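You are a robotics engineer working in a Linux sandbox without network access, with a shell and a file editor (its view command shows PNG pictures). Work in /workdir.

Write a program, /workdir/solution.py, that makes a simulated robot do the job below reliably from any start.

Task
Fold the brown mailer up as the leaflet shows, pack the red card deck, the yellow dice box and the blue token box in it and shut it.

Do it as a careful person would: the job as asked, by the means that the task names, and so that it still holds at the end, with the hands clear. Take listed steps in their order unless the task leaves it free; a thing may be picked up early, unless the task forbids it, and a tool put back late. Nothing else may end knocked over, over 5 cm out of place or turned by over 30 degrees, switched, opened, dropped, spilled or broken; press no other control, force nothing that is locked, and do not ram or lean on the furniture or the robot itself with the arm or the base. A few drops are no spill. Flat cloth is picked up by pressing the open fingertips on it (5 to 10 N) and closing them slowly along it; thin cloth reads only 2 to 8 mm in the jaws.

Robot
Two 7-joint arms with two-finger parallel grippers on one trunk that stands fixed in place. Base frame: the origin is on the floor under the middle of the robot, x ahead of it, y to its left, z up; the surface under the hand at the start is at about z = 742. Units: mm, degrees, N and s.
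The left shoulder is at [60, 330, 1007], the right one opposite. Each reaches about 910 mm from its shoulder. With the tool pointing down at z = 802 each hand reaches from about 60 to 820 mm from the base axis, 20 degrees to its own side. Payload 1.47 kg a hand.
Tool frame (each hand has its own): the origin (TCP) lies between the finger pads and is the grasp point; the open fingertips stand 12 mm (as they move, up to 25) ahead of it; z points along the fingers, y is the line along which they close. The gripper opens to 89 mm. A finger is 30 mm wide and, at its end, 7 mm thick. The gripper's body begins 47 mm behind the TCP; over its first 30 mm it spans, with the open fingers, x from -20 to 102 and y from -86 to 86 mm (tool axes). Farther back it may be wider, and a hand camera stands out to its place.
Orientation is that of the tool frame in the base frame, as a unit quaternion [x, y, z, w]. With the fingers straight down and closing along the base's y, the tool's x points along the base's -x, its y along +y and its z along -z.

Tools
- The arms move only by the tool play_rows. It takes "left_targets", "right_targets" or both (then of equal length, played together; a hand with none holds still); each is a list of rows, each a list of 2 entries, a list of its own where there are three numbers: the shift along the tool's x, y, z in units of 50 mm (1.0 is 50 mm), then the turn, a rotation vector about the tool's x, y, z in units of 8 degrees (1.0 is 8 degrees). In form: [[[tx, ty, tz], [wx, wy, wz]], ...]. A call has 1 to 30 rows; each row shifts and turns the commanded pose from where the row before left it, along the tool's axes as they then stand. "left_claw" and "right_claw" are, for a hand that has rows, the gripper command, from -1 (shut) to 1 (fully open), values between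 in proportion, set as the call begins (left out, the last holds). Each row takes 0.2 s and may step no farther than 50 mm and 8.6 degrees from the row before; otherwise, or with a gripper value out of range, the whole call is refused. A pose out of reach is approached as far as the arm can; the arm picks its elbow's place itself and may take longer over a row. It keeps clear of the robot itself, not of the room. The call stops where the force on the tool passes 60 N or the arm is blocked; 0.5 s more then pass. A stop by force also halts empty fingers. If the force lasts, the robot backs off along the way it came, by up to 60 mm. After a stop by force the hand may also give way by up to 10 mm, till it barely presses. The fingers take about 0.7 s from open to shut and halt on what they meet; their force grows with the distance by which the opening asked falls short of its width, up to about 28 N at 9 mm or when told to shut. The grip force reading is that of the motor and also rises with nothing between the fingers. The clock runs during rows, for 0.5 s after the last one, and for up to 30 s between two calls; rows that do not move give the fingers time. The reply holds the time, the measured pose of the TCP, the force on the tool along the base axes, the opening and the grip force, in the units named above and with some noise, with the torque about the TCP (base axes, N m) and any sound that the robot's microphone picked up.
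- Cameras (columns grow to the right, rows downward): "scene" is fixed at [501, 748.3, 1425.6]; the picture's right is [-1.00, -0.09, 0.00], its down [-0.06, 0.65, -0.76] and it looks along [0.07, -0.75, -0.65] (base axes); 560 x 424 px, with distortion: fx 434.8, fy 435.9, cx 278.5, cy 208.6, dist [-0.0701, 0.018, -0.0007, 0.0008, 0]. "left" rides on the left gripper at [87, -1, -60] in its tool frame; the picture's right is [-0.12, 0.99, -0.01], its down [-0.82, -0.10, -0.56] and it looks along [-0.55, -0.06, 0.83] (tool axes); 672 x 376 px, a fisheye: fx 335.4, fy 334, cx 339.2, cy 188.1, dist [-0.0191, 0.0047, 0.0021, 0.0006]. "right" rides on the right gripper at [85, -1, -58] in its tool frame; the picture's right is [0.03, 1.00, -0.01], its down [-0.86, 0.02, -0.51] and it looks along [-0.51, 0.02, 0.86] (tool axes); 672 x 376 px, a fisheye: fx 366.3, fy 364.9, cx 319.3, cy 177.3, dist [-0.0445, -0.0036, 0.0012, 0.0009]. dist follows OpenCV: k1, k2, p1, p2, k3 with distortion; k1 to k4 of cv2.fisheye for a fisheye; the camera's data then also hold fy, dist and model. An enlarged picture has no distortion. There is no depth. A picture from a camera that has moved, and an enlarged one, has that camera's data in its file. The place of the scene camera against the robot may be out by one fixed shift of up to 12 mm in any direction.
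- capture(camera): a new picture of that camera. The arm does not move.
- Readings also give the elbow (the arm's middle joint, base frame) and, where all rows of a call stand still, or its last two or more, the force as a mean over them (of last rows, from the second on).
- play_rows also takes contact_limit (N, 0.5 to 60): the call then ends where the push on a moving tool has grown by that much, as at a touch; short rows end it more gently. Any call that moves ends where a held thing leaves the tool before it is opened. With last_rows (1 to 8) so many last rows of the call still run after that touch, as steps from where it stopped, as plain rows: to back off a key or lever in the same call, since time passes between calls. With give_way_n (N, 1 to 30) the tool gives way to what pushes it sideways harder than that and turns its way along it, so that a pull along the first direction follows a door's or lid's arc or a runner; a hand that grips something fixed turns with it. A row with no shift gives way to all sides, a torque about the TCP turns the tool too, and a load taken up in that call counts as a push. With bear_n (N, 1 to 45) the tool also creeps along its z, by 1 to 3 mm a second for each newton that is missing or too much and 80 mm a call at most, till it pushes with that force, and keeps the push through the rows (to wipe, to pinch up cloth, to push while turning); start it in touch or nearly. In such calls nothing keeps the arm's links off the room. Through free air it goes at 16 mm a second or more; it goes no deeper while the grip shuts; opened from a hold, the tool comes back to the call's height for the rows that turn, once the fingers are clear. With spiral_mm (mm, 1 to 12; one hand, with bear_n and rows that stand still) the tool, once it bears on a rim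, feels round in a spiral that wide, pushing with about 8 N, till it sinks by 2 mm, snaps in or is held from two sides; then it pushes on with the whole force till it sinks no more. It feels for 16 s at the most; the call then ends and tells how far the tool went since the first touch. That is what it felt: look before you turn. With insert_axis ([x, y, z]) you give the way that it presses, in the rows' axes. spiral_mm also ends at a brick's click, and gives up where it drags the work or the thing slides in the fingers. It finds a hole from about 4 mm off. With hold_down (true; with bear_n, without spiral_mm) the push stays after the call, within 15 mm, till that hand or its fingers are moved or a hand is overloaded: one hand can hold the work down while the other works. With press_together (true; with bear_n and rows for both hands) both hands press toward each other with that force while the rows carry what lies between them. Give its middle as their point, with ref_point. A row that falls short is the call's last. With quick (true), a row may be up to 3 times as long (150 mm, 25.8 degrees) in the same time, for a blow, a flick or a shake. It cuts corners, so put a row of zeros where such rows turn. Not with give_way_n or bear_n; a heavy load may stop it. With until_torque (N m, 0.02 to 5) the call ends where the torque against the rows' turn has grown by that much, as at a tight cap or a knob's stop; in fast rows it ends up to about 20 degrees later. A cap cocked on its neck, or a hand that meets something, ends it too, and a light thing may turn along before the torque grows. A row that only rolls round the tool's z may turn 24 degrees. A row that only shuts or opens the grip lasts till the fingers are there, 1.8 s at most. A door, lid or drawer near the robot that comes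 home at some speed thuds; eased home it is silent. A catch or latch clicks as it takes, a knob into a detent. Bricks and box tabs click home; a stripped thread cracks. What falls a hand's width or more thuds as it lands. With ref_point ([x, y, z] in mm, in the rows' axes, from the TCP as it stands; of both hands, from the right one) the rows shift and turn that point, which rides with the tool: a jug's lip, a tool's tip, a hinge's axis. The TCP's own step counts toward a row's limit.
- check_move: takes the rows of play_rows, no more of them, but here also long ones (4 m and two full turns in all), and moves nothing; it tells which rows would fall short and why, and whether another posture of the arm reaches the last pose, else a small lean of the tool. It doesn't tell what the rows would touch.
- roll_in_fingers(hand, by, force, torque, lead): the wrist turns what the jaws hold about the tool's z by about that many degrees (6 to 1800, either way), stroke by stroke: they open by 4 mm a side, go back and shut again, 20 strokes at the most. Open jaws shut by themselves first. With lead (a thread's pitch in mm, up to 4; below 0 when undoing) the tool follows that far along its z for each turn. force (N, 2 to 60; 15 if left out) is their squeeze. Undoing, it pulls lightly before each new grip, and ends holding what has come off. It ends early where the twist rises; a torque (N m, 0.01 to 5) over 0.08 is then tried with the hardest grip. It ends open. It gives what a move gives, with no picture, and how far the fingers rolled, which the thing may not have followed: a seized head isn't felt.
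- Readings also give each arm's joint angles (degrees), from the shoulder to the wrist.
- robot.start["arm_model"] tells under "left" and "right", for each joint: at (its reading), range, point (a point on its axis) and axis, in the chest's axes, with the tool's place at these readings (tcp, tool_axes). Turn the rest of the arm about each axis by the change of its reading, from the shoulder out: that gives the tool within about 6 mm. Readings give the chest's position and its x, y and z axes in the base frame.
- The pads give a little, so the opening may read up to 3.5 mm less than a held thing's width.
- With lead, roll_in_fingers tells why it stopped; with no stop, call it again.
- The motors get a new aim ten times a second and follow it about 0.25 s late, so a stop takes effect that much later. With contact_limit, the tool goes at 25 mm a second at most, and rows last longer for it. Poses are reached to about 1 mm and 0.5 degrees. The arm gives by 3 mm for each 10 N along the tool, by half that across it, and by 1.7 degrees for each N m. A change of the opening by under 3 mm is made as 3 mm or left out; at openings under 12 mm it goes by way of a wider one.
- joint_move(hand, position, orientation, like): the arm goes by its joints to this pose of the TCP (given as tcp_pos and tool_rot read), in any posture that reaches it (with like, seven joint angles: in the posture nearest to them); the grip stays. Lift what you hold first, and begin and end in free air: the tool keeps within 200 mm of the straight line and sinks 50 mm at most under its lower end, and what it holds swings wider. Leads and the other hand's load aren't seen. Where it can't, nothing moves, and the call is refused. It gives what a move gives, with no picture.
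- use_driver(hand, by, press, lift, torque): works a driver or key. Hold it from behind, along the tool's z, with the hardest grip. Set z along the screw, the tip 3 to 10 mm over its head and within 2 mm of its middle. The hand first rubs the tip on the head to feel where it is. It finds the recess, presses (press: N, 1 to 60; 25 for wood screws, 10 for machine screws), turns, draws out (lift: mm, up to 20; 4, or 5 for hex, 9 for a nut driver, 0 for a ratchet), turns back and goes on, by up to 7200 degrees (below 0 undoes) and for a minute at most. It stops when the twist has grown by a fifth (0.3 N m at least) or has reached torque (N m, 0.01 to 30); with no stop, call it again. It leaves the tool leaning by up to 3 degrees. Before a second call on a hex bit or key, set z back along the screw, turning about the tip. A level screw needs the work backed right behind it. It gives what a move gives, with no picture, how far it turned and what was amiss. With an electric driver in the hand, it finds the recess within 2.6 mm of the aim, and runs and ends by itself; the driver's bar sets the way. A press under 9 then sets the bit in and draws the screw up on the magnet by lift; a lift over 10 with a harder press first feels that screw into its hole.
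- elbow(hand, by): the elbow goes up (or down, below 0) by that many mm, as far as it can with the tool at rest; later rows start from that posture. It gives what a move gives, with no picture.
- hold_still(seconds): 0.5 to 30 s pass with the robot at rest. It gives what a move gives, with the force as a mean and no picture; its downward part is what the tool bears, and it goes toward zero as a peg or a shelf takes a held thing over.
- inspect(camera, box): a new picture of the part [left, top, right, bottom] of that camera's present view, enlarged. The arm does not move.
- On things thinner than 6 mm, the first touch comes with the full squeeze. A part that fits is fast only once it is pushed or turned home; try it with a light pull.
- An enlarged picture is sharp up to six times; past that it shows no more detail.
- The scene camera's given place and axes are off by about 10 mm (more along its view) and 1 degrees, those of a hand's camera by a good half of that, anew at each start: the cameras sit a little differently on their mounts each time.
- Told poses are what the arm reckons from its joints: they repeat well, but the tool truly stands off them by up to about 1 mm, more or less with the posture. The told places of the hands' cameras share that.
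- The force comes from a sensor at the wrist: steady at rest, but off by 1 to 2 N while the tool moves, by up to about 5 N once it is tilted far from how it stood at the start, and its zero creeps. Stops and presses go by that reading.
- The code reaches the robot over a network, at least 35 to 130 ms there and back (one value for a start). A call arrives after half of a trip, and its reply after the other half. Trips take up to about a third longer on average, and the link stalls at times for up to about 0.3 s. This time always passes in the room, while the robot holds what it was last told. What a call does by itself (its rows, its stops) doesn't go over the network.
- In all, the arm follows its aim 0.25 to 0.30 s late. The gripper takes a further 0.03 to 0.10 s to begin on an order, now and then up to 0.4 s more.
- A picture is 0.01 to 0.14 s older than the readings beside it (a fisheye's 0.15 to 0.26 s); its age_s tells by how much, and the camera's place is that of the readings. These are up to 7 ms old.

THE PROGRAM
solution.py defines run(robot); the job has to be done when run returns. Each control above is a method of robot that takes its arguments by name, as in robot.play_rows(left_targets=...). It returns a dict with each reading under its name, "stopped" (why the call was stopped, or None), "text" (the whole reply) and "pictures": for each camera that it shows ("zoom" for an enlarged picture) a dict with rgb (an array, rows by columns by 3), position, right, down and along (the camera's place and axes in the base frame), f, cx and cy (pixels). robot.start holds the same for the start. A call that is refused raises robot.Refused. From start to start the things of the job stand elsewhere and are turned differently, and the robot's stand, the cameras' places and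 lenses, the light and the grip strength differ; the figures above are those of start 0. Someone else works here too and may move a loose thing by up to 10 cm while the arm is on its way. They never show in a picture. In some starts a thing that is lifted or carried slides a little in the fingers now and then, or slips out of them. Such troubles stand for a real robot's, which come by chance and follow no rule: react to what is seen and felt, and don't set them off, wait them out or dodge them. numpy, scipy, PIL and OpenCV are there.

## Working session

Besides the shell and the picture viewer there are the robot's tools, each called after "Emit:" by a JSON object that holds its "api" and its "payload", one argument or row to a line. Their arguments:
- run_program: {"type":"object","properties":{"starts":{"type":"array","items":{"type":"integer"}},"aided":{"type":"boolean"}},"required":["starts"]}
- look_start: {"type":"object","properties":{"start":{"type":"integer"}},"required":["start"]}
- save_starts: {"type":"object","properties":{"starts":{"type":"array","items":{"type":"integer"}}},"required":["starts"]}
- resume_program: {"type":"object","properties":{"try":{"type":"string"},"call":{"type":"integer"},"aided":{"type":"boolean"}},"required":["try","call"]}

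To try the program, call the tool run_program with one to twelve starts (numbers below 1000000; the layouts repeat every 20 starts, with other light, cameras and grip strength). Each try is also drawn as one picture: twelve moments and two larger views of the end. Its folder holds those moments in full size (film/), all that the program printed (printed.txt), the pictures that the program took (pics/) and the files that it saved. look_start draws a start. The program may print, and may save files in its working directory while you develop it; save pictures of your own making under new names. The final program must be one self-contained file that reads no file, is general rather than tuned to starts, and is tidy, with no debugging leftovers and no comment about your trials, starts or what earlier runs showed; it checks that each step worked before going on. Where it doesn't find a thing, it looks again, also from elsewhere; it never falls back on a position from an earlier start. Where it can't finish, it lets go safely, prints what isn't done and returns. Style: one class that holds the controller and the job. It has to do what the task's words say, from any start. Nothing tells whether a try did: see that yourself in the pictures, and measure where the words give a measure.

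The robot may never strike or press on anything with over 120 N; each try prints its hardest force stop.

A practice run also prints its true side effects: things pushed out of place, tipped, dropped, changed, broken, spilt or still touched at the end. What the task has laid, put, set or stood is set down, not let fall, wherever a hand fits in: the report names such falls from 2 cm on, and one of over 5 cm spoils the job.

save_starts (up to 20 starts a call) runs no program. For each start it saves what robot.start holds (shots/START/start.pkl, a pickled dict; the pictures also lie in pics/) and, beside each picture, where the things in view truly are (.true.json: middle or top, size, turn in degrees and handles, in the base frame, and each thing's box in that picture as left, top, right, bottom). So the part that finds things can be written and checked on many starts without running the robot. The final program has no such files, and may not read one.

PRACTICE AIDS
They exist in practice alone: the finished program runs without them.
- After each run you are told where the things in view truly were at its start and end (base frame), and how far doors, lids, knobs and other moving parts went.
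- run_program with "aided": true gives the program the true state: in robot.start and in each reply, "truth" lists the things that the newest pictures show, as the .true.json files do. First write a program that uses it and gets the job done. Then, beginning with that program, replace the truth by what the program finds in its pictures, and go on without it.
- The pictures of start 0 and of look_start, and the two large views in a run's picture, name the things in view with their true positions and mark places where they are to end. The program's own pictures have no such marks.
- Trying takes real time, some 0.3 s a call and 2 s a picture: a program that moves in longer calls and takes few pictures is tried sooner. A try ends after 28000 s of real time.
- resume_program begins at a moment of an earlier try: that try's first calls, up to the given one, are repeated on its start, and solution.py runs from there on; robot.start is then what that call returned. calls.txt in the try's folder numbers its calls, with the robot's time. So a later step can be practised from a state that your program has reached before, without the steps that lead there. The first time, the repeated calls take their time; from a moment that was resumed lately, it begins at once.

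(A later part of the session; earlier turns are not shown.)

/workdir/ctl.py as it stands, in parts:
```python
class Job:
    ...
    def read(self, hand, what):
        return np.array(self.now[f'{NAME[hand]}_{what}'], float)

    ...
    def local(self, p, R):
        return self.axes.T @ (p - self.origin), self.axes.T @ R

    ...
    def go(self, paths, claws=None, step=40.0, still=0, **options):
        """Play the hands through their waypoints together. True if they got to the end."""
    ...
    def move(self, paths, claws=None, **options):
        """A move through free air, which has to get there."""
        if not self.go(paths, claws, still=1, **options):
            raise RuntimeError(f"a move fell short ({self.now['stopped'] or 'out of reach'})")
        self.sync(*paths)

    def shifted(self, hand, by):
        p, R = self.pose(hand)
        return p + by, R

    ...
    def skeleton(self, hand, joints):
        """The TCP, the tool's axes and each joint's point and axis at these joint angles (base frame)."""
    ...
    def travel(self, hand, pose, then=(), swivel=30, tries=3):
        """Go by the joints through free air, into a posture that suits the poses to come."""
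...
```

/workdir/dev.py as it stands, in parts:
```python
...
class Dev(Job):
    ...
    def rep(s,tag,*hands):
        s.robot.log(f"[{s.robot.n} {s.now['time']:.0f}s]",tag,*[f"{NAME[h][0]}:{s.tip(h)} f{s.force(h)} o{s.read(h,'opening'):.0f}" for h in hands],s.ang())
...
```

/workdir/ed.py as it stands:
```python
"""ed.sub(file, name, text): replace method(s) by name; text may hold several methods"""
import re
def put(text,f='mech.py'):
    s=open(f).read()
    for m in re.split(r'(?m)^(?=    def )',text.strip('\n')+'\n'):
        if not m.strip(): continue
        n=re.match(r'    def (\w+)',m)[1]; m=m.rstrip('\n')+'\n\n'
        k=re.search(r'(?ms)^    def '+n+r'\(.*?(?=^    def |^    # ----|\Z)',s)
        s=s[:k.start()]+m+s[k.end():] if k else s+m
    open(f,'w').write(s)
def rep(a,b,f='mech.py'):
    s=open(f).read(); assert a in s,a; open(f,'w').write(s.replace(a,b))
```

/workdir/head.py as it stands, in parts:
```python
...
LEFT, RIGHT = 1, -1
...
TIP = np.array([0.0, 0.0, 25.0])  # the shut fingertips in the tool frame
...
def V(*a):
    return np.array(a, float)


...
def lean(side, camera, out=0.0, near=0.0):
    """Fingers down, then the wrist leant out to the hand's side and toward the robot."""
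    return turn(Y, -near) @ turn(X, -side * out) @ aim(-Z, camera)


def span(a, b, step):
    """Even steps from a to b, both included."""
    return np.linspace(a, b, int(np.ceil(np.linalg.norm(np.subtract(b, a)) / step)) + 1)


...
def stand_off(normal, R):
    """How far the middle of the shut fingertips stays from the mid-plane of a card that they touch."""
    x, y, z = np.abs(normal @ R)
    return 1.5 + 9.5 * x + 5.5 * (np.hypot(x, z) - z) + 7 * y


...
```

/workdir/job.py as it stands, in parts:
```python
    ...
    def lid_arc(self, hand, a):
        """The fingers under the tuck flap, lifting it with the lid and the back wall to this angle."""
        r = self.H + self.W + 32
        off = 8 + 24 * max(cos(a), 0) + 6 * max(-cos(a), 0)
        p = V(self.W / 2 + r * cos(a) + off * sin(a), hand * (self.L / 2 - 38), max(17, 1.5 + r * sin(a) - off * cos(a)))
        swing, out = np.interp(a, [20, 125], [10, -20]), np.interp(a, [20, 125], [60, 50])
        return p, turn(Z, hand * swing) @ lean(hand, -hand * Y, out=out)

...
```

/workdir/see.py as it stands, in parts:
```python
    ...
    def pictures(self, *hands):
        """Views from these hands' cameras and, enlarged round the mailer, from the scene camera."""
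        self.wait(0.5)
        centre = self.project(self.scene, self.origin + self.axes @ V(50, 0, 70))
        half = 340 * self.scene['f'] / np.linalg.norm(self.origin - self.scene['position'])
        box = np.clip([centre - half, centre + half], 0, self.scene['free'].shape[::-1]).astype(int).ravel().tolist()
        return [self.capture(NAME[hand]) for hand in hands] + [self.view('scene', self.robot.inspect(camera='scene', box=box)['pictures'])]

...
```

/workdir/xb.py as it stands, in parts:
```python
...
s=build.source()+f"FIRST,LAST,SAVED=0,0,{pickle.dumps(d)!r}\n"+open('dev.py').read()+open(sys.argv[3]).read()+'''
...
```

```bash
cd /workdir && ./lg 066_start32 13 14 | cut -c1-240 | head -40; echo; ./lg 066_start34 13 14 | cut -c1-240 | head -20
```

```text
== 13 shutting the lid after call 439
[444 668s] LOOK 1.00 [490.3 -46.7 -0.2] err[-0.7 0.3 -0.2] LWT=90(86) LIW=90(94) LLW=93 RWT=90(85) RIW=90(95) RLW=96
[451 674s] LOOK 1.00 [490.8 -46.8 -0.2] err[-0.2 0.2 -0.2] LWT=90(86) LIW=90(94) LLW=97 RWT=90(85) RIW=90(95) RLW=95
[454 682s] steady r:[-5.4 -92.8 73.4] f[-3.5 0.1 14.9] o0 LLW=97 LWT=86 RIW=95 RLW=95 RWT=85 M=[0.2 0.8 1.6] 0 t0
[458 683s] LOOK 0.98 [490.6 -45.1 0. ] err[-0.4 0.9 0. ] LWT=90(86) LLW=96 RWT=90(85) RIW=90(95) RLW=96
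[461 690s] pinched l:[58. 68.7 197.9] f[-1. -0.4 2.2] o3 LLW=97 LWT=86 RIW=95 RLW=95 RWT=85 M=[0.4 -0.9 1.6] -0 t0
[463 700s] creased l:[-31.9 68.7 138.5] f[-2.2 -0.5 0.6] o3 r:[-4.4 -94.7 73.4] f[-2.9 0.7 20.7] o0 LLW=97 LWT=86 L=41 RIW=95 RLW=95 RWT=85 TF=79 M=[3.4 -0.9 1.6] -1 t0
[466 706s] out l:[-4. 114.2 176.9] f[-1.2 -0.7 0.1] o20 LLW=97 LWT=86 L=22 RIW=95 RLW=95 RWT=85 TF=45 M=[2.4 0.1 1.6] -0 t0
[470 719s] 87 l:[-35.2 56.1 90.4] f[-0.3 0.1 3.1] o56 r:[-2.7 -95.1 73.5] f[-0.1 0.3 22. ] o0 LLW=97 LWT=86 L=86 RIW=95 RLW=95 RWT=85 TF=50 M=[7.4 0.1 1.6] -2 t0
[472 726s] pressed l:[-35.4 55.9 88.2] f[-2.8 4.3 15.1] o56 r:[-2.8 -95.2 73.4] f[0.3 0.4 21.6] o0 LLW=97 LWT=86 L=87 RIW=95 RLW=95 RWT=85 TF=37 M=[7.4 -0.9 1.6] -2 t0
[474 728s] flush True l:[-35. 55.5 90.5] f[-2. -0.9 2.1] o56 LLW=97 LWT=86 L=86 RIW=95 RLW=95 RWT=85 TF=40 M=[7.4 -0.9 1.6] -2 t0
[482 738s] LOOK 0.98 [495.1 -45.6 -1.9] err[-1.9 -0.6 0.1] L=55 TF=40 LWT=90(86) LLW=90(97) RWT=90(85) RIW=90(95) RLW=90(95)
[485 745s] steady r:[-4.8 -92.9 73.5] f[-3.4 0.5 15.1] o0 LLW=97 LWT=86 L=53 RIW=95 RLW=95 RWT=85 TF=42 M=[1.9 0.6 1.6] -0 t0
[489 746s] LOOK 0.98 [495.8 -44. -1.6] err[-1.2 1. 0.4] L=55 TF=40 LWT=90(86) LLW=90(97) RWT=90(85) RIW=90(95) RLW=90(95)
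[492 757s] 87 l:[-35. 55.6 90.5] f[-0.9 0.5 3.4] o56 r:[-2.6 -96.2 73.3] f[0.2 0.2 21. ] o0 LLW=97 LWT=86 L=86 RIW=95 RLW=95 RWT=85 TF=48 M=[14.3 -2.6 1.6] -5 t0
[494 763s] pressed l:[-35.2 55.5 88.3] f[-2.4 3.7 14.9] o56 r:[-2.6 -96.2 73.3] f[0.4 0.3 20.6] o0 LLW=97 LWT=86 L=87 RIW=95 RLW=95 RWT=85 TF=35 M=[14.3 -2.6 1.6] -5 t0
[496 766s] flush True l:[-35. 54.8 89.9] f[-1.1 0.2 1.5] o56 LLW=97 LWT=86 L=87 RIW=95 RLW=95 RWT=85 TF=40 M=[14.3 -2.6 1.6] -5 t0
[504 776s] LOOK 0.97 [503.4 -45.3 -5.7] err[-1.6 -0.3 0.3] L=56 TF=39 LWT=90(86) LLW=90(97) RWT=90(85) RIW=90(95) RLW=90(95)
[507 783s] steady r:[-4.2 -92.5 73.4] f[-3.4 0. 15.2] o0 LLW=97 LWT=86 L=54 RIW=95 RLW=95 RWT=85 TF=40 M=[1.6 0.5 1.6] 1 t0
[511 784s] LOOK 0.97 [504.2 -44. -5.3] err[-0.8 1. -0.3] L=55 TF=39 LWT=90(86) LLW=90(97) RWT=90(85) RIW=90(95) RLW=90(95)
[514 795s] 87 l:[-33.5 55.1 90.2] f[-0.9 -0.1 3.1] o56 r:[-1.5 -95.1 73.5] f[0.4 0.4 21.4] o0 LLW=97 LWT=86 L=86 RIW=95 RLW=95 RWT=85 TF=48 M=[14.2 -2.7 1.6] -6 t0
[516 801s] pressed l:[-33.8 55.3 88.4] f[-2.7 3.7 15.2] o56 r:[-1.5 -95.1 73.6] f[0.6 0.5 20.9] o0 LLW=97 LWT=86 L=87 RIW=95 RLW=95 RWT=85 TF=35 M=[14.2 -3.7 1.6] -6 t0
[518 804s] flush True l:[-35.5 55.6 90.3] f[-0.7 -1. 2. ] o56 LLW=97 LWT=86 L=86 RIW=95 RLW=95 RWT=85 TF=40 M=[14.2 -3.7 1.6] -6 t0
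[526 814s] LOOK 0.98 [510. -47.7 -10.4] err[-2. 0.3 -0.4] L=56 TF=40 LWT=90(86) LLW=90(97) RWT=90(85) RIW=90(95) RLW=90(95)
Traceback (most recent call last):
RuntimeError: the lid does not stay shut

[526 814s] RETRY l:[-132.4 193.3 320.3] f[-0.9 -0.6 0.1] o0 r:[-56.9 -220.4 320.2] f[-0.2 0.4 0.4] o0 LLW=97 LWT=86 L=54 RIW=95 RLW=95 RWT=85 TF=40 M=[2. 0. 1.6] 0 t0
[-95.8 27.1 134. 113. -19. 86.7 -123.5] [-107.6 34.6 136.9 117.3 -22.9 89.5 -130.9]
[530 816s] LOOK 0.97 [510.2 -47.7 -10.5] err[-1.8 0.3 -0.5] L=56 TF=38 LWT=90(86) LLW=90(97) RWT=90(85) RIW=90(95) RLW=90(95)
[533 823s] steady r:[-3.3 -93. 73.6] f[-2.9 -0.1 14.8] o0 LLW=97 LWT=86 L=54 RIW=95 RLW=95 RWT=85 TF=40 M=[1.6 1. 1.6] 0 t0
[537 824s] LOOK 0.98 [511.2 -45.7 -10.1] err[-0.8 1.3 -0.1] L=56 TF=39 LWT=90(86) LLW=90(97) RWT=90(85) RIW=90(95) RLW=89(95)
[540 835s] 87 l:[-34.2 55.6 90.6] f[-0.6 -1. 2.8] o56 r:[-1.1 -96.2 73.4] f[-0. 0.2 20.5] o0 LLW=97 LWT=86 L=86 RIW=95 RLW=95 RWT=85 TF=49 M=[14.6 -2.8 1.6] -6 t0
[542 841s] pressed l:[-34.4 55.7 88.4] f[-3.6 3. 15. ] o56 r:[-1. -96.2 73.2] f[-0.7 -1.5 23.3] o0 LLW=97 LWT=86 L=87 RIW=95 RLW=95 RWT=85 TF=35 M=[15.5 -2.6 1.6] -6 t0
 # 544 ['stopped in row 4 (left hand): the force on the tool changed by as much as was asked; the commanded p']
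[544 845s] flush False l:[-34.4 54.8 90.1] f[-0.9 -0.5 1.6] o56 LLW=97 LWT=86 L=87 RIW=95 RLW=95 RWT=85 TF=40 M=[15.5 -2.6 1.6] -6 t0
[546 851s] pressed l:[-34.7 54.7 87.8] f[-6.3 6.3 25.1] o56 r:[-1.1 -96.2 73.3] f[0. -1.1 20.7] o0 LLW=97 LWT=86 L=88 RIW=95 RLW=95 RWT=85 TF=28 M=[15.5 -2.6 1.6] -6 t0
[548 854s] flush True l:[-34.2 55. 90.2] f[-1.6 -1. 1.4] o56 LLW=97 LWT=86 L=86 RIW=95 RLW=95 RWT=85 TF=40 M=[15.5 -2.6 1.6] -6 t0

== 13 shutting the lid after call 456
[461 698s] LOOK 0.97 [490. 91.1 0.1] err[1. -0.9 0.1] L=-12 LWT=90(86) LIW=90(93) LLW=93 RWT=90(86) RIW=90(94) RLW=95
[468 705s] LOOK 0.98 [489.9 91.3 0.1] err[-0.1 -0.7 0.1] L=-10 LWT=90(86) LIW=90(93) LLW=95 RWT=90(86) RIW=90(94) RLW=95
[471 712s] steady r:[-4.3 -90.8 78.2] f[-1.7 -3.5 14.9] o0 LLW=95 LWT=86 L=-10 RIW=94 RLW=94 RWT=86 M=[0.1 0.7 0.9] -0 t0
[475 713s] LOOK 0.88 [489.7 91.7 0. ] err[-0.3 -0.3 0. ] L=-9 LWT=90(86) LLW=95 RWT=90(86) RIW=90(94) RLW=97(94)
[478 721s] pinched l:[75.1 67.3 198.2] f[-0.7 -0.7 0.6] o3 LLW=95 L=-10 RIW=94 RLW=94 RWT=86 M=[0.3 0.3 0.9] -0 t0
[480 731s] creased l:[-32. 68. 140.8] f[-3.5 2.8 0.7] o3 r:[-2.9 -91.6 78.3] f[-1.6 -4. 21. ] o0 LLW=94 LWT=86 L=42 RIW=94 RLW=94 RWT=86 TF=79 M=[2.3 0.3 0.9] -1 t0
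[483 736s] out l:[-4.5 111.7 180.2] f[-0.4 -0.4 0.5] o20 LLW=94 LWT=86 L=21 RIW=94 RLW=94 RWT=86 TF=45 M=[1.3 0.3 0.9] -0 t0
[487 749s] 87 l:[-32.8 54.2 94.7] f[1.1 -0. 3.8] o56 r:[-2.7 -90.6 78.2] f[-0.5 -2.6 20.6] o0 LLW=94 LWT=86 L=84 RIW=94 RLW=94 RWT=86 TF=95 M=[-3.7 2.3 0.9] 2 t0
[489 756s] pressed l:[-33.3 53.1 90.8] f[0.2 1.5 15.9] o56 r:[-2.6 -90.5 78.2] f[-0.7 -2.7 22.5] o0 LLW=94 LWT=86 L=88 RIW=94 RLW=94 RWT=86 TF=92 M=[-3.7 2.3 0.9] 2 t0
[491 758s] flush True l:[-33.7 52.8 94.7] f[-0.6 -0.5 0.8] o56 LLW=94 LWT=86 L=88 RIW=94 RLW=94 RWT=86 TF=92 M=[-3.7 2.3 0.9] 2 t0
[499 768s] LOOK 1.00 [486.1 93.5 2.4] err[0.1 -0.5 0.4] L=82(88) LWT=90(86) LIW=90(93) LLW=90(94) RWT=90(86) RIW=90(94) RLW=90(94)
```

```bash
cd /workdir && cat mock.py && cat xb.py && cat e69.py
```

```text
"""Kinematic mock over the layouts: python3 mock.py "range(20)" [threshold scale]"""
import pickle,sys,inspect,build
from kin import Arm
from t1 import truth,trueH
exec(build.source())
np.set_printoptions(precision=0,suppress=True,linewidth=200)
EDG=pickle.load(open('edges.pkl','rb')); C,B=130,270
DIS={0:[(525,-495,C),(675,-525,B)],1:[(816,370,B),(675,-615,C)],2:[(750,600,C),(660,-540,B)],3:[(945,240,B),(540,-750,B),(411,-677,C)],4:[(810,-470,B),(714,-470,B),(457,-413,C)],5:[(750,660,B),(585,-510,B)],6:[(990,120,C),(570,-760,B)],7:[(615,615,B)],8:[(675,-650,B),(585,-660,B),(397,-588,B)],9:[(576,480,C),(810,-510,B)],10:[(900,-700,C)],11:[(816,486,C),(825,-534,C),(615,-600,B),(516,-600,B)],12:[(600,570,B),(675,-591,C)],13:[(1000,-400,C)],14:[(720,630,B),(750,-570,B)],15:[(840,444,B)],16:[(690,-690,B),(465,-744,B)],17:[(604,-327,C)],18:[(870,-444,C)],19:[(684,294,C),(810,195,C)]}
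def seg(a,b,r0,r1,d=30): return span((*a,r0),(*b,r1),d)
def gap(A,B): return (np.linalg.norm(A[:,None,:3]-B[None,:,:3],axis=2)-A[:,None,3]-B[None,:,3]).min()
GB={}
def swivel(h,P):
    u=unit(P[4]-P[1]); up=unit(Z-u*u[2]); e=P[3]-P[1]
    return np.degrees(np.arctan2(e@np.cross(up,u)*(1 if h=='left' else -1),e@up))
def card_gap(job,S):
    P=(S[:,:3]-job.origin)@job.axes; best=(1e3,'')
    for name,(c,n) in folded(job.state).items():
        if c[:,2].max()<8: continue
        e=np.roll(c,-1,0)-c; d=P[:,None]-c; t=((d*e).sum(2)/(e*e).sum(1)).clip(0,1); edge=np.linalg.norm(d-t[...,None]*e,axis=2).min(1)
        w=(d*np.cross(n,e)).sum(2); ins=(w>=0).all(1)|(w<=0).all(1); g=np.where(ins,np.abs(d[:,0]@n),edge)-S[:,3]-1.5; best=min(best,(g.min(),f'{name} r{S[g.argmin(),3]:.0f}'))
    return best
class Mock:
    class Refused(Exception): pass
    def __init__(s,k):
        st=pickle.load(open(f'shots/{k}/start.pkl','rb')); s.k=k; s.A={h:Arm(st['arm_model'][h]) for h in('left','right')}
        s.q={h:a.q0.copy() for h,a in s.A.items()}; s.g={h:89. for h in s.A}; s.t=0; s.log={}; s.cmd={h:a.fk(a.q0)[:2] for h,a in s.A.items()}; s.start=dict(s.reply(),arm_model=st['arm_model']); s.S={}
    def reply(s):
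        r={'stopped':None,'text':'heard: click','time':s.t,'chest position':[0,0,1007]}
        for h,(p,R) in s.cmd.items(): r.update({h+'_tcp_pos':p,h+'_tool_rot':Rot.from_matrix(R).as_quat(),h+'_contact_force':np.random.randn(3)*9,h+'_opening':s.g[h]+3,h+'_joint angles':s.q[h],h+'_elbow':s.A[h].fk(s.q[h])[2][3]})
        return r
    def spheres(s,h):
        p,R,P,A=s.A[h].fk(s.q[h]); g=round(s.g[h]); G=GB.setdefault(g,gripper_balls(g)) if g not in GB else GB[g]; G=np.hstack([G[:,:3]@R.T+p,G[:,3:]])
        k=P[4]+A[4]*240*np.sign((P[3]-P[4])@A[4])
        return np.vstack([G,seg(P[3],k,55,45),seg(k,P[4],42,45),seg(P[4],P[6]-R[:,2]*((P[6]-P[4])@R[:,2]),50,45)]),P
    def check(s,err,kind):
        j=s.job; f=sys._getframe(2); names=[]
        while f.f_code.co_name in('call','go','move','travel','rest','grip','bear','elbow','approach'): names.append(f.f_code.co_name); f=f.f_back
        where=(s.step,f.f_lineno-OFF,f.f_code.co_name+'.'+names[-1])
        def note(key,v,info=''): s.log[where+(key,)]=min(s.log.get(where+(key,),(1e3,'')),(round(float(v)),info))
        for h in s.A:
            if h in err or h not in s.S: s.S[h]=s.spheres(h)
        big=lambda a:a[a[:,3]>4.9]
        note('arms',gap(big(s.S['left'][0]),big(s.S['right'][0]))-15)
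        for h in err:
            q=s.q[h]; a,P=s.S[h]; c=h[0].upper(); m=np.minimum(q-s.A[h].lim[:,0],s.A[h].lim[:,1]-q)
            note(c+'J4',163-q[3]); note(c+'err',3-err[h]*300); note(c+'lim',m.min()-6,f'J{m.argmin()+1}')
            note(c+'body',min((np.hypot(np.maximum(a[:,0]-162,0),np.maximum(np.abs(a[:,2]-725)-15,0))-a[:,3]).min(),gap(np.vstack([big(a[:-20]),a[-5:]]),np.vstack([seg(P[0]-[0,0,260],P[0],60,60),seg(P[0],P[2],55,50)])))-20)
            note(c+'tab',(a[a[:,3]>8.5,2]-a[a[:,3]>8.5,3]).min()-j.table-8)
            note(c+'wall',min((a[:,1]-a[:,3]).min(),P[2][1]-48)-min(-605,j.home[1]-600)-25)
            note(c+'dis',min((np.hypot(np.maximum(np.hypot(a[:,0]-x,a[:,1]-y)-50,0),np.maximum(a[:,2]-j.table-z,0))-a[:,3]).min() for x,y,z in DIS[s.k])-20)
            lo=a[a[:,2]-a[:,3]<j.table+150]
            if len(lo): note('stray',np.max([r-np.hypot(lo[:,0]-x,lo[:,1]-y)-lo[:,3] for x,y,r in j.discs],0).min())
            p_,_,_,A_=s.A[h].fk(q)
            if kind=='rows': note(c+'sing',150*np.linalg.svd(np.vstack([np.cross(A_,p_-P).T/300,A_.T]),compute_uv=False)[-1]-12,f'{q}')
            if kind=='joint': g=card_gap(j,a); note(c+'card',g[0]-20,g[1])
            elif ('move' in names or f.f_code.co_name in('lay_in','slide','lower')) and j.holder!={'L':1,'R':-1}[c]: g=card_gap(j,a[a[:,3]>5.5]); note(c+'card',g[0]-3,g[1])
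    def play_rows(s,**k):
        hs=[h for h in s.A if h+'_targets' in k]
        for h in hs:
            if h+'_claw' in k: s.g[h]=(k[h+'_claw']+1)*44.5
        for i in range(len(k[hs[0]+'_targets'])):
            err={}
            for h in hs:
                t,w=map(np.array,k[h+'_targets'][i]); p,R=s.cmd[h]
                assert np.linalg.norm(t)<=1.0001 and np.linalg.norm(w)*8<=8.6,(t,w)
                s.cmd[h]=(p+R@t*50,R@Rot.from_rotvec(w*8,degrees=True).as_matrix())
                if np.abs([t,w]).max()>1e-4: s.q[h],err[h]=s.A[h].ik(s.q[h],*s.cmd[h])
            s.t+=.2
            if err: s.check(err,'rows')
        s.t+=.6; return s.reply()
    def joint_move(s,hand,position,orientation,like):
        s.cmd[hand]=(V(*position),Rot.from_quat(orientation).as_matrix()); q,e=s.A[hand].ik(like,*s.cmd[hand],n=60); s.t+=1+np.abs(q-s.q[hand]).max()/40
        for s.q[hand] in np.linspace(s.q[hand],q,9)[1:]: s.check({hand:e},'joint')
        return s.reply()
    def elbow(s,hand,by):
        a=s.A[hand]; z0=a.fk(s.q[hand])[2][3][2]
        for i in range(200):
            p,R,P,A=a.fk(s.q[hand]); d=z0+by-P[3][2]
            if abs(d)<3: break
            n=np.linalg.svd(np.vstack([np.cross(A,p-P).T/300,A.T]))[2][-1]; dz=a.fk(s.q[hand]+n)[2][3][2]-P[3][2]
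            s.q[hand],e=a.ik(s.q[hand]+n*np.sign(dz*d)*1.5,*s.cmd[hand])
        s.t+=2; return s.reply()
    def hold_still(s,seconds): s.t+=seconds; return s.reply()
OFF=sum(len(open(f+'.py').readlines()) for f in('head','ctl','see'))
class M(Job):
    def survey(s):
        T=truth(s.robot.k); m=T[MAILER]; s.state.update(x=m['centre'][0],y=m['centre'][1],turn=m['yaw']+90,table=m['centre'][2]-1.5,L=m['size'][0],W=m['size'][1],H=trueH(T)); s.home=s.origin; s.edge=EDG[s.robot.k]; s.slid=[]; s.discs=[(*s.home[:2],450)]+[(*T[n]['centre'][:2],135) for n in ITEMS]
        for n in ITEMS: s.state.update({(n,i):v for i,v in zip([*PLACE,'floor',*'LWH'],[*T[n]['centre'][:2],T[n]['yaw'],0,*T[n]['size']])})
        s.go({h:s.pose(h) for h in NAME},dict.fromkeys(NAME,0)); s.rest(1,-1)
    def look(s,*a,**k): s.robot.t+=2
    def find_items(s): s.robot.t+=3
    def rep(s,*a): pass
    rep_items=capture=pictures=rep
    def fit(s,*a): return 0
    def still_there(s,*a): return True
    def moved(s): return False
    def slide(s,name,spot,n):
        s.slid.append(f"{name[:3]}{V(s.state[name,'x'],s.state[name,'y'])}>{spot[:2]}@{s.robot.step}"); Job.slide(s,name,spot,n); s.state[name,'x'],s.state[name,'y']=spot[:2]
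def one(k):
    r=Mock(k); s=r.job=M(r)
    for i,(what,step) in enumerate(s.steps()):
        r.step=' '.join(what.split()[2:4])
        if i<=LAST:
            try: step()
            except RuntimeError as e: print(k,what,e)
    return k,r.log,r.t,s.slid
if __name__=='__main__':
    from multiprocessing import Pool
    LAST=int(sys.argv[2]) if len(sys.argv)>2 else 99; out={}
    for k,log,t,slid in Pool(2).map(one,eval(sys.argv[1])):
        if len(sys.argv)>3: print(k,round(t),*slid)
        for w,v in log.items():
            if v[0]<0: out.setdefault(w[1:],[]).append((v[0],k,v[1]))
    for w in sorted(out):
        v=sorted(out[w]); ks=list(dict.fromkeys(k for _,k,_ in v)); print(*w,v[0][0],v[0][2],f'n={len(ks)}',ks[:6])
"""xb.py rundir pkl expfile : resume experiment"""
import sys,pickle,build
d=pickle.load(open(f'runs/{sys.argv[1]}/{sys.argv[2]}.pkl','rb')); d.pop('now',0); d.pop('truth',0)
s=build.source()+f"FIRST,LAST,SAVED=0,0,{pickle.dumps(d)!r}\n"+open('dev.py').read()+open(sys.argv[3]).read()+'''
def run(robot):
    s=Dev(Spy(robot)); s.__dict__.update(pickle.loads(SAVED)); s.scene['free']=np.zeros((424,560))
    try: exp(s)
    except (RuntimeError,robot.Refused) as e: print('TROUBLE',e); s.rep(f'TROUBLE {e}',LEFT,RIGHT)
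'''
compile(s,'s','exec'); open('solution.py','w').write(s); print('built')
from ed import *
rep("""        self.rep('down', RIGHT, LEFT)
        self.let_go(60)
        self.rep('free', RIGHT, LEFT)
        self.state.update({'back wall': max(self.angle('back wall'), 8), 'lid': 5})
        self.pin(RIGHT, 2, -30, lean(RIGHT, Y, out=20), travel=False)
""","""        self.let_go(60)
        self.state.update({'back wall': max(self.angle('back wall'), 8), 'lid': 5})
        self.state.update(zip(PLACE, self.place() - (12, 5, 0)))  # once free, the blank slips a little down the finger
        self.pin(RIGHT, 14, -25, lean(RIGHT, Y, out=20), travel=False)
""",'job.py')
rep("        self.rep('opened', hand)\n","",'job.py')
rep("        self.rep('over', hand)\n","",'job.py')
```

```bash
cd /workdir && cat > x1.py <<'E'
def exp(s):
    s.holder=None
    s.go({LEFT: [s.lid_arc(LEFT, a) for a in span(10, 66, 6)]}, still=10)
    s.go({LEFT: [s.lid_arc(LEFT, a) for a in span(60, 32, 8)]}); s.rep('32',LEFT,RIGHT)
    s.state['back wall'] = 31
    s.move({RIGHT: s.shifted(RIGHT, (s.H + 20) * Z)}); s.rep('up',LEFT,RIGHT)
    q0=s.read(RIGHT,'joint angles')
    R=lean(RIGHT, X, out=15); x,y=15, -(s.L / 2 + 2 * s.H - 25)
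    path = [(V(x, y, z + 1.5 + stand_off(Z, R)), R) for z in (120, s.H + 20, 20, 10, 3)]
    s.travel(RIGHT, path[0], path[-1:]); print(s.now['text'][-600:])
    q1=s.read(RIGHT,'joint angles'); print(q0,q1)
    for q in np.linspace(q0,q1,11):
        p,Q=s.skeleton(RIGHT,q)[:2]; p,Q=s.local(p+Q@TIP,Q); print(p,Q[:,2].round(2)*10,Q[:,0]*10)
    s.pictures(LEFT,RIGHT); s.rep('after',LEFT,RIGHT)
E
python3 xb.py 066_start41 look105 x1.py
```

```text
built
```

Emit:
{"api": "resume_program", "payload": {
  "try": "066_start41",
  "call": 105,
  "aided": true
}}

```text
start 41: the program ran to its end; ended at 161 s after 8 calls; force stops 1, the hardest at 60 N; side effects: order flap is still touched; order hangs over the edge; picture: runs/067_start41/film.png
truly, at the start (base frame, mm): brown mailer middle [529.0, -87.0, 732.0], turned -93.0 degrees; red card deck middle [639.0, 283.0, 739.0], turned 34.0 degrees; brown mailer inside top [533.0, -88.0, 733.0], turned -93.0 degrees; yellow dice box middle [715.0, -290.0, 738.0], turned -2.0 degrees; blue token box middle [616.0, -442.0, 738.0], turned -3.0 degrees; brown mailer left front ear middle [446.0, 36.0, 732.0], turned to -0.0 degrees (shut 90.0, open 0.0); brown mailer left wall top middle [539.0, 86.0, 732.0], turned to 0.0 degrees (shut 90.0, open 0.0); brown mailer left inner wall middle [541.0, 125.0, 732.0], turned to 0.0 degrees (shut 90.0, open 0.0); brown mailer left outer wall middle [536.0, 46.0, 732.0], turned to -0.0 degrees (shut 90.0, open 0.0); brown mailer front wall middle [439.0, -82.0, 732.0], turned to -0.0 degrees (shut 90.0, open 0.0); brown mailer left back ear middle [625.0, 26.0, 732.0], turned to 0.0 degrees (shut 90.0, open 0.0); brown mailer right inner wall middle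 [517.0, -300.0, 732.0], turned to 0.0 degrees (shut 90.0, open 0.0); brown mailer right wall top middle [519.0, -261.0, 732.0], turned to 0.0 degrees (shut 90.0, open 0.0); brown mailer right front ear middle [433.0, -200.0, 732.0], turned to -0.0 degrees (shut 90.0, open 0.0); brown mailer right outer wall middle [521.0, -221.0, 732.0], turned to -0.0 degrees (shut 90.0, open 0.0); brown mailer back wall middle [620.0, -92.0, 732.0], turned to -0.0 degrees (shut 90.0, open 0.0)
truly, at the end (base frame, mm): brown mailer middle [467.0, -93.0, 732.0], turned -86.0 degrees; red card deck middle [639.0, 283.0, 739.0], turned 34.0 degrees; brown mailer inside top [471.0, -93.0, 733.0], turned -86.0 degrees; yellow dice box middle [715.0, -290.0, 738.0], turned -2.0 degrees; blue token box middle [616.0, -442.0, 738.0], turned -3.0 degrees; brown mailer tuck flap middle [700.0, -76.0, 843.0], turned to 1.6 degrees (shut 90.0, open 0.0); brown mailer left lid wing middle [619.0, 32.0, 797.0], turned to 1.1 degrees (shut 90.0, open 0.0); brown mailer lid middle [629.0, -81.0, 797.0], turned to 1.6 degrees (shut 90.0, open 0.0); brown mailer right inner wall middle [484.0, -306.0, 733.0], turned to 1.1 degrees (shut 90.0, open 0.0); brown mailer right wall top middle [481.0, -267.0, 732.0], turned to 1.0 degrees (shut 90.0, open 0.0); brown mailer right outer wall middle [478.0, -227.0, 732.0], turned to -0.0 degrees (shut 90.0, open 0.0); brown mailer right back ear middle [560.0, -205.0, 750.0], turned to 0.6 degrees (shut 90.0, open 0.0); brown mailer right front ear middle [407.0, -211.0, 767.0], turned to -37.4 degrees (shut 90.0, open 0.0); brown mailer left back ear middle [543.0, 31.0, 750.0], turned to 0.1 degrees (shut 90.0, open 0.0); brown mailer right lid wing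 middle [637.0, -194.0, 797.0], turned to 1.1 degrees (shut 90.0, open 0.0); brown mailer back wall middle [553.0, -87.0, 751.0], turned to 30.6 degrees (shut 90.0, open 0.0)
truly, parts that move: brown mailer left front ear turns from 90 (shut) to 0 (open) degrees: -0 at the start, -75.5 to -0 on the way, -37.4 at the end; brown mailer left wall top turns from 90 (shut) to 0 (open) degrees: 0 at the start, 0 to 0 on the way, 0 at the end; brown mailer left inner wall turns from 90 (shut) to 0 (open) degrees: 0 at the start, 0 to 0 on the way, -0 at the end; brown mailer left outer wall turns from 90 (shut) to 0 (open) degrees: -0 at the start, -0 to 0.3 on the way, 0 at the end; brown mailer front wall turns from 90 (shut) to 0 (open) degrees: -0 at the start, -0 to 160.8 on the way, 90.6 at the end; brown mailer left back ear turns from 90 (shut) to 0 (open) degrees: 0 at the start, 0 to 0.1 on the way, 0.1 at the end; brown mailer right inner wall turns from 90 (shut) to 0 (open) degrees: 0 at the start, 0 to 1.7 on the way, 1.1 at the end; brown mailer right wall top turns from 90 (shut) to 0 (open) degrees: 0 at the start, 0 to 2 on the way, 1 at the end
0.07, -0.18]
left_opening: 0.0
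left_grip_force: 23.0
left_joint angles: [-22.9, 64.6, 55.6, 89.0, 21.8, 23.7, -95.8]
left_elbow: [332.0, 398.0, 1106.1]
right_tcp_pos: [505.1, -314.8, 879.7]
right_tool_rot: [0.99, 0.049, -0.006, -0.131]
right_contact_force: [-0.3, 0.1, 0.1]
right_wrist_torque: [0.03, -0.04, 0.0]
right_opening: 0.0
right_grip_force: 21.4
right_joint angles: [-84.2, 27.6, 84.2, 128.1, -16.0, 51.6, 4.1]
right_elbow: [126.0, -464.1, 1263.9]
chest position: [0.2, -0.0, 1007.0]
chest axes: [[1.0, -0.0001, 0.0], [0.0001, 1.0, 0.0], [0.0, 0.0, 1.0]]
stops so far: 1, the hardest at 60 N
[-53.8  30.8  74.5 130.9 -16.5  37.4 -66.7] [-84.2  27.6  84.2 128.1 -16.   51.6   4.1]
[ 13.7 -25.6  90.8] [-0.1  3.4 -9.4] [-0.2  9.4  3.4]
[ 18.  -45.1  94.2] [-0.   3.3 -9.4] [1.4 9.3 3.3]
[ 21.4 -64.7  97.6] [-0.   3.2 -9.5] [2.9 9.  3.1]
[ 23.9 -84.4 101. ] [ 0.   3.2 -9.5] [4.4 8.5 2.8]
[  25.4 -104.1  104.4] [ 0.   3.1 -9.5] [5.8 7.8 2.5]
[  26.  -123.7  107.8] [ 0.1  3.  -9.5] [7.  6.8 2.2]
[  25.6 -143.3  111.1] [ 0.1  2.9 -9.6] [8.  5.7 1.8]
[  24.4 -162.8  114.5] [ 0.1  2.8 -9.6] [8.9 4.4 1.4]
[  22.2 -182.1  117.8] [ 0.1  2.7 -9.6] [9.5 3.  0.9]
[  19.1 -201.1  121.2] [ 0.   2.7 -9.6] [9.9 1.5 0.5]
[  15.2 -220.   124.5] [ 0.   2.6 -9.7] [10.  0.  0.]
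```

```bash
cd /workdir && tail -9 runs/067_start41/calls.txt; cat runs/067_start41/log.txt | cut -c1-220; ls runs/066_start41/film runs/066_start41/pics | tail -32; grep dims runs/066_start44/log.txt; sed -n 116,126p runs/066_start44/calls.txt
```

```text
105 149.0 s inspect
106 153.8 s play_rows
107 155.6 s play_rows
108 157.0 s play_rows
109 159.3 s joint_move
110 160.4 s hold_still
111 160.5 s capture
112 160.7 s capture
113 160.8 s inspect
[2 156s] 32 l:[251.2  59.5  90.7] f[ 1.4  2.1 -0.2] o0 r:[ 15.8 -24.3   6.7] f[-2.8 -2.  21. ] o0 BW=32 LFE=-37 L=2 RFE=-37 TF=2 M=[ 3.7 -0.2  1.3] -1 t0
[3 157s] up l:[252.1  59.6  90.8] f[ 1.5  2.1 -0.1] o0 r:[ 13.5 -25.3  90.7] f[-0.3  0.   0.3] o0 BW=31 LFE=-37 L=2 RFE=-37 TF=2 M=[ 2.6 -1.1  1.3] -2 t0
[8 160s] after l:[252.1  59.6  90.8] f[ 1.4  2.1 -0.2] o0 r:[  15.2 -219.6  124.8] f[-0.4  0.1  0.2] o0 BW=31 L=2 RFE=-37 TF=2 M=[-0.4 -1.8  1.3] -2 t0
112_zoom.json
112_zoom.png
125_left.json
125_left.png
126_right.json
126_right.png
127_zoom.json
127_zoom.png
136_left.json
136_left.png
137_right.json
137_right.png
138_zoom.json
138_zoom.png
151_left.json
151_left.png
152_right.json
152_right.png
153_zoom.json
153_zoom.png
155_left.json
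155_left.png
156_right.json
156_right.png
157_zoom.json
157_zoom.png
160_left.json
160_left.png
161_right.json
161_right.png
162_zoom.json
162_zoom.png
dims [181.5 122.5  68.4 742.5] [406.   -0.2]
116 168.2 s capture
117 168.3 s capture
118 168.5 s inspect
119 173.6 s play_rows
120 175.2 s play_rows
121 176.7 s play_rows
122 178.9 s joint_move
123 180.7 s play_rows
124 182.6 s play_rows
125 183.7 s hold_still
126 183.8 s capture
```

View /workdir/runs/066_start41/film.png

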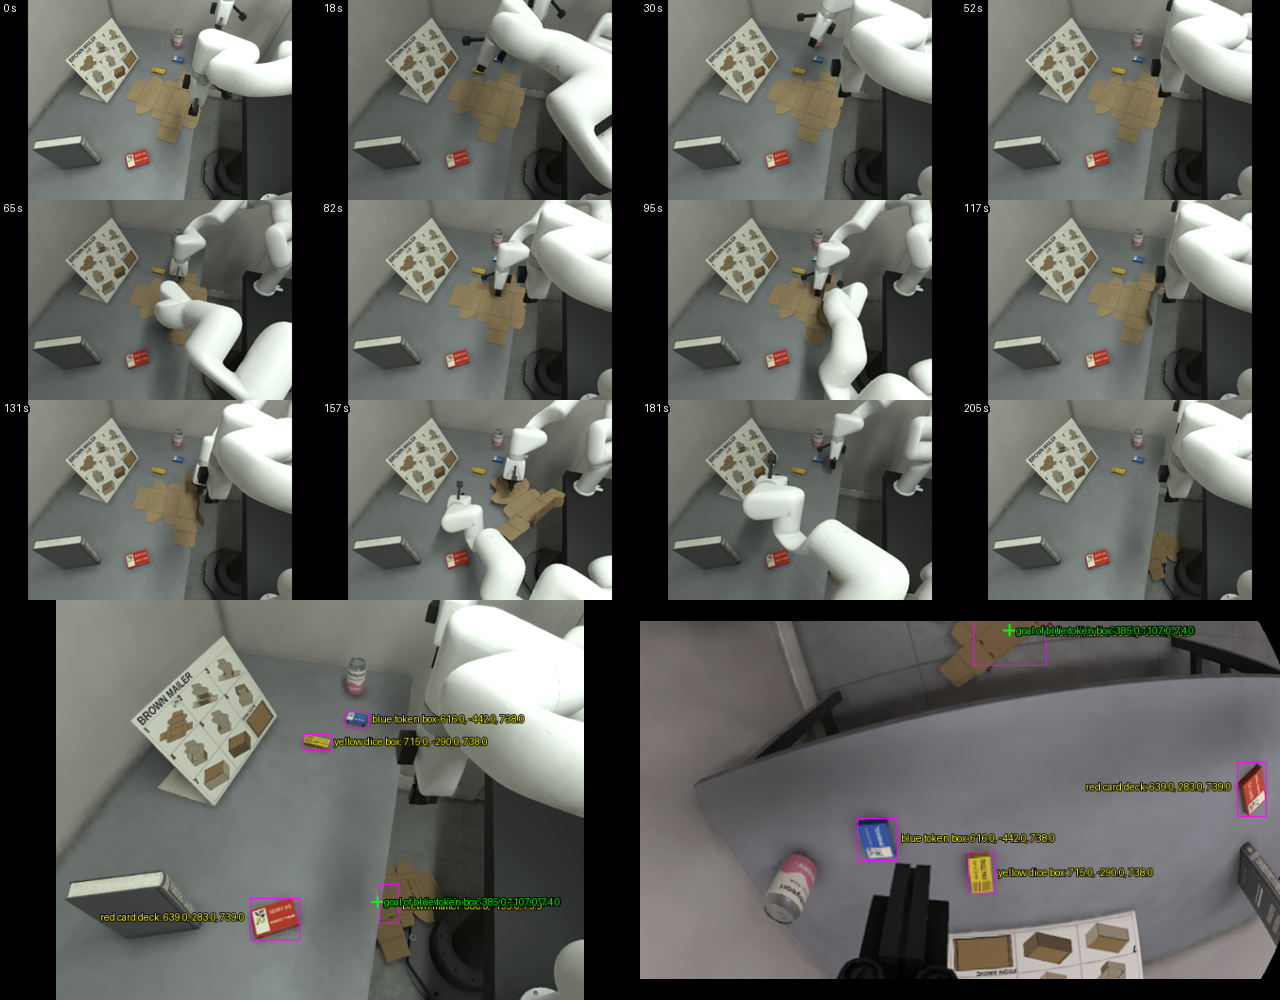

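```bash
cd /workdir && ls runs/066_start41/film runs/066_start44/film && python3 -c "
import cv2,glob
f=sorted(glob.glob('runs/066_start41/film/*'))[9]; im=cv2.imread(f); print(f,im.shape); h,w=im.shape[:2]
cv2.imwrite('m.png',cv2.resize(im[int(h*.15):int(h*.8),int(w*.3):int(w*.95)],None,fx=2.6,fy=2.6,interpolation=cv2.INTER_CUBIC))"
```

```text
runs/066_start41/film:
00_0s.png
01_18s.png
02_30s.png
03_52s.png
04_65s.png
05_82s.png
06_95s.png
07_117s.png
08_131s.png
09_157s.png
10_181s.png
11_205s.png

runs/066_start44/film:
00_0s.png
01_38s.png
02_69s.png
03_91s.png
04_138s.png
05_201s.png
06_284s.png
07_404s.png
08_557s.png
09_634s.png
10_742s.png
11_853s.png
runs/066_start41/film/09_157s.png (400, 640, 3)
```

View /workdir/m.png

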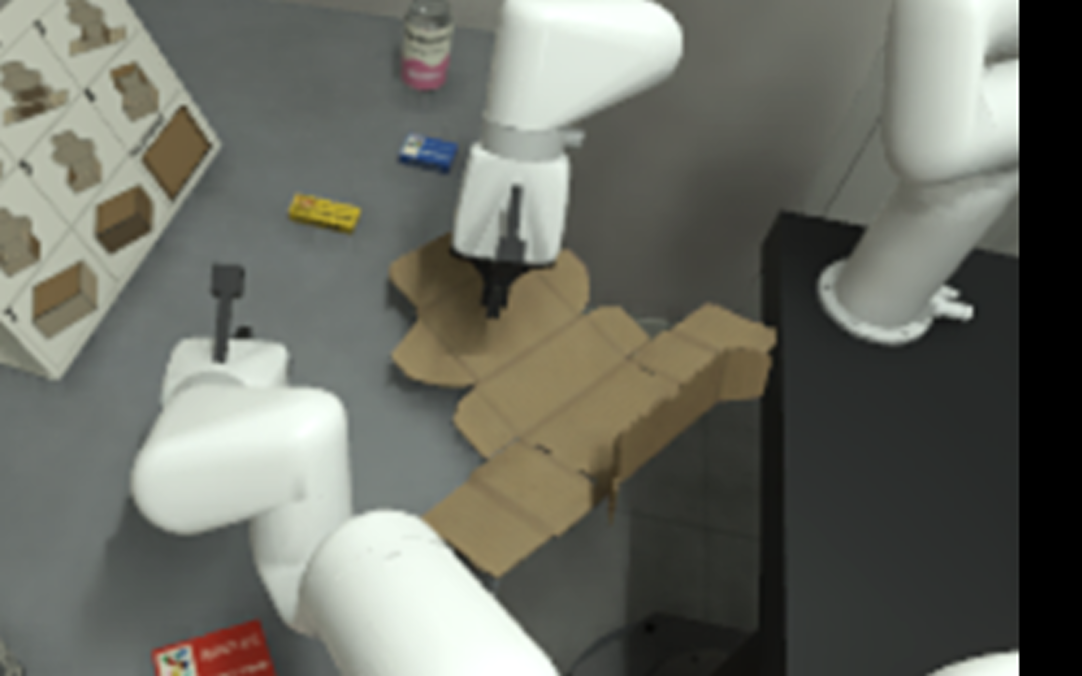

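```bash
cd /workdir && cat > x1.py <<'E'
def exp(s):
    s.rep('begin',LEFT,RIGHT)
    s.pictures(LEFT,RIGHT); s.rep('after',LEFT,RIGHT)
E
python3 xb.py 066_start41 look105 x1.py
```

```text
built
```

Emit:
{"api": "resume_program", "payload": {
  "try": "066_start41",
  "call": 108,
  "aided": true
}}

```text
start 41: the program ran to its end; ended at 159 s after 4 calls; force stops 0; side effects: none; picture: runs/068_start41/film.png
truly, at the start (base frame, mm): brown mailer middle [529.0, -87.0, 732.0], turned -93.0 degrees; red card deck middle [639.0, 283.0, 739.0], turned 34.0 degrees; brown mailer inside top [533.0, -88.0, 733.0], turned -93.0 degrees; yellow dice box middle [715.0, -290.0, 738.0], turned -2.0 degrees; blue token box middle [616.0, -442.0, 738.0], turned -3.0 degrees; brown mailer left front ear middle [446.0, 36.0, 732.0], turned to -0.0 degrees (shut 90.0, open 0.0); brown mailer left wall top middle [539.0, 86.0, 732.0], turned to 0.0 degrees (shut 90.0, open 0.0); brown mailer left inner wall middle [541.0, 125.0, 732.0], turned to 0.0 degrees (shut 90.0, open 0.0); brown mailer left outer wall middle [536.0, 46.0, 732.0], turned to -0.0 degrees (shut 90.0, open 0.0); brown mailer front wall middle [439.0, -82.0, 732.0], turned to -0.0 degrees (shut 90.0, open 0.0); brown mailer left back ear middle [625.0, 26.0, 732.0], turned to 0.0 degrees (shut 90.0, open 0.0); brown mailer right inner wall middle [517.0, -300.0, 732.0], turned to 0.0 degrees (shut 90.0, open 0.0); brown mailer right wall top middle [519.0, -261.0, 732.0], turned to 0.0 degrees (shut 90.0, open 0.0); brown mailer right front ear middle [433.0, -200.0, 732.0], turned to -0.0 degrees (shut 90.0, open 0.0); brown mailer right outer wall middle [521.0, -221.0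, 732.0], turned to -0.0 degrees (shut 90.0, open 0.0); brown mailer back wall middle [620.0, -92.0, 732.0], turned to -0.0 degrees (shut 90.0, open 0.0)
truly, at the end (base frame, mm): brown mailer middle [395.0, -109.0, 75.0], turned -61.0 degrees; red card deck middle [639.0, 283.0, 739.0], turned 34.0 degrees; yellow dice box middle [715.0, -290.0, 738.0], turned -2.0 degrees; blue token box middle [616.0, -442.0, 738.0], turned -3.0 degrees; leaflet middle [997.0, -179.0, 863.0], turned -94.0 degrees; book middle [868.0, 370.0, 848.0], turned -65.0 degrees
truly, parts that move: brown mailer left front ear turns from 90 (shut) to 0 (open) degrees: -0 at the start, -37.4 to -0 on the way, -37.3 at the end; brown mailer left wall top turns from 90 (shut) to 0 (open) degrees: 0 at the start, 0 to 0 on the way, 0 at the end; brown mailer left inner wall turns from 90 (shut) to 0 (open) degrees: 0 at the start, 0 to 0 on the way, 0 at the end; brown mailer left outer wall turns from 90 (shut) to 0 (open) degrees: -0 at the start, -0.3 to -0 on the way, -0.3 at the end; brown mailer front wall turns from 90 (shut) to 0 (open) degrees: -0 at the start, -0 to 90.6 on the way, 90.5 at the end; brown mailer left back ear turns from 90 (shut) to 0 (open) degrees: 0 at the start, 0 to 0.1 on the way, 0.1 at the end; brown mailer right inner wall turns from 90 (shut) to 0 (open) degrees: 0 at the start, 0 to 0 on the way, 0 at the end; brown mailer right wall top turns from 90 (shut) to 0 (open) degrees: 0 at the start, 0 to 1.1 on the way, 1 at the end
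```

```bash
cd /workdir && cat runs/068_start41/log.txt | cut -c1-250; cat > x1.py <<'E'
def exp(s):
    s.rep('begin',LEFT,RIGHT); print(s.now['text'][:300])
    s.pictures(LEFT,RIGHT); s.rep('after',LEFT,RIGHT)
    s.move({RIGHT: s.shifted(RIGHT, (s.H + 20) * Z)}); s.rep('up',LEFT,RIGHT)
    s.pictures(LEFT,RIGHT); s.rep('after',LEFT,RIGHT)
E
python3 xb.py 066_start41 look105 x1.py
```

```text
[0 157s] begin l:[250.1  56.9  90.7] f[0.8 1.9 0.3] o0 r:[ 13.  -25.3  90.9] f[0.  0.2 0.1] o0 BW=26 LFE=-37 M=[-137.7   22.1    3.3] -39 t16
   # 1 ['heard: thud']
[4 158s] after l:[250.2  56.9  90.7] f[0.8 2.1 0.3] o0 r:[ 13.3 -25.3  90.9] f[-0.1  0.1  0.2] o0  M=[ -73.7  -10.5 -655.7] 23 t163
built
```

Emit:
{"api": "resume_program", "payload": {
  "try": "066_start41",
  "call": 107,
  "aided": true
}}

```text
start 41: the program ran to its end; ended at 160 s after 9 calls; force stops 0; side effects: order flap is still touched; order hangs over the edge; picture: runs/069_start41/film.png
truly, at the start (base frame, mm): brown mailer middle [529.0, -87.0, 732.0], turned -93.0 degrees; red card deck middle [639.0, 283.0, 739.0], turned 34.0 degrees; brown mailer inside top [533.0, -88.0, 733.0], turned -93.0 degrees; yellow dice box middle [715.0, -290.0, 738.0], turned -2.0 degrees; blue token box middle [616.0, -442.0, 738.0], turned -3.0 degrees; brown mailer left front ear middle [446.0, 36.0, 732.0], turned to -0.0 degrees (shut 90.0, open 0.0); brown mailer left wall top middle [539.0, 86.0, 732.0], turned to 0.0 degrees (shut 90.0, open 0.0); brown mailer left inner wall middle [541.0, 125.0, 732.0], turned to 0.0 degrees (shut 90.0, open 0.0); brown mailer left outer wall middle [536.0, 46.0, 732.0], turned to -0.0 degrees (shut 90.0, open 0.0); brown mailer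 front wall middle [439.0, -82.0, 732.0], turned to -0.0 degrees (shut 90.0, open 0.0); brown mailer left back ear middle [625.0, 26.0, 732.0], turned to 0.0 degrees (shut 90.0, open 0.0); brown mailer right inner wall middle [517.0, -300.0, 732.0], turned to 0.0 degrees (shut 90.0, open 0.0); brown mailer right wall top middle [519.0, -261.0, 732.0], turned to 0.0 degrees (shut 90.0, open 0.0); brown mailer right front ear middle [433.0, -200.0, 732.0], turned to -0.0 degrees (shut 90.0, open 0.0); brown mailer right outer wall middle [521.0, -221.0, 732.0], turned to -0.0 degrees (shut 90.0, open 0.0); brown mailer back wall middle [620.0, -92.0, 732.0], turned to -0.0 degrees (shut 90.0, open 0.0)
truly, at the end (base frame, mm): brown mailer middle [470.0, -92.0, 732.0], turned -86.0 degrees; red card deck middle [639.0, 283.0, 739.0], turned 34.0 degrees; brown mailer inside top [474.0, -92.0, 733.0], turned -86.0 degrees; yellow dice box middle [715.0, -290.0, 738.0], turned -2.0 degrees; blue token box middle [616.0, -442.0, 738.0], turned -3.0 degrees; brown mailer tuck flap middle [701.0, -76.0, 847.0], turned to 1.6 degrees (shut 90.0, open 0.0); brown mailer left lid wing middle [622.0, 32.0, 799.0], turned to 1.2 degrees (shut 90.0, open 0.0); brown mailer front wall middle [416.0, -96.0, 768.0], turned to 90.6 degrees (shut 90.0, open 0.0); brown mailer back wall middle [555.0, -86.0, 751.0], turned to 31.6 degrees (shut 90.0, open 0.0); brown mailer lid middle [630.0, -81.0, 799.0], turned to 1.7 degrees (shut 90.0, open 0.0); brown mailer right front ear middle [409.0, -210.0, 767.0], turned to -37.4 degrees (shut 90.0, open 0.0); brown mailer right back ear middle [562.0, -204.0, 751.0], turned to 0.6 degrees (shut 90.0, open 0.0); brown mailer right outer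 wall middle [479.0, -226.0, 732.0], turned to -0.0 degrees (shut 90.0, open 0.0); brown mailer right lid wing middle [637.0, -194.0, 799.0], turned to 1.1 degrees (shut 90.0, open 0.0); brown mailer right wall top middle [482.0, -266.0, 732.0], turned to 1.0 degrees (shut 90.0, open 0.0); brown mailer left back ear middle [546.0, 32.0, 750.0], turned to 0.1 degrees (shut 90.0, open 0.0)
truly, parts that move: brown mailer left front ear turns from 90 (shut) to 0 (open) degrees: -0 at the start, -37.4 to -0 on the way, -37.4 at the end; brown mailer left wall top turns from 90 (shut) to 0 (open) degrees: 0 at the start, 0 to 0 on the way, 0 at the end; brown mailer left inner wall turns from 90 (shut) to 0 (open) degrees: 0 at the start, 0 to 0 on the way, 0 at the end; brown mailer left outer wall turns from 90 (shut) to 0 (open) degrees: -0 at the start, -0 to -0 on the way, 0 at the end; brown mailer front wall turns from 90 (shut) to 0 (open) degrees: -0 at the start, -0 to 90.6 on the way, 90.6 at the end; brown mailer left back ear turns from 90 (shut) to 0 (open) degrees: 0 at the start, 0 to 0.1 on the way, 0.1 at the end; brown mailer right inner wall turns from 90 (shut) to 0 (open) degrees: 0 at the start, 0 to 0 on the way, 0 at the end; brown mailer right wall top turns from 90 (shut) to 0 (open) degrees: 0 at the start, 0 to 1.1 on the way, 1 at the end
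time: 155.7
left_tcp_pos: [705.6, 11.9, 834.9]
left_tool_rot: [0.679, -0.544, 0.386, 0.307]
left_contact_force: [1.4, 2.4, 0.6]
left_wrist_torque: [-0.09, 0.09, -0.17]
left_opening: 0.0
left_grip_force: 22.4
left_joint angles: [-22.8, 64.6, 55.7, 89.3, 21.7, 23.3, -95.5]
left_elbow: [332.0, 397.1, 1
```

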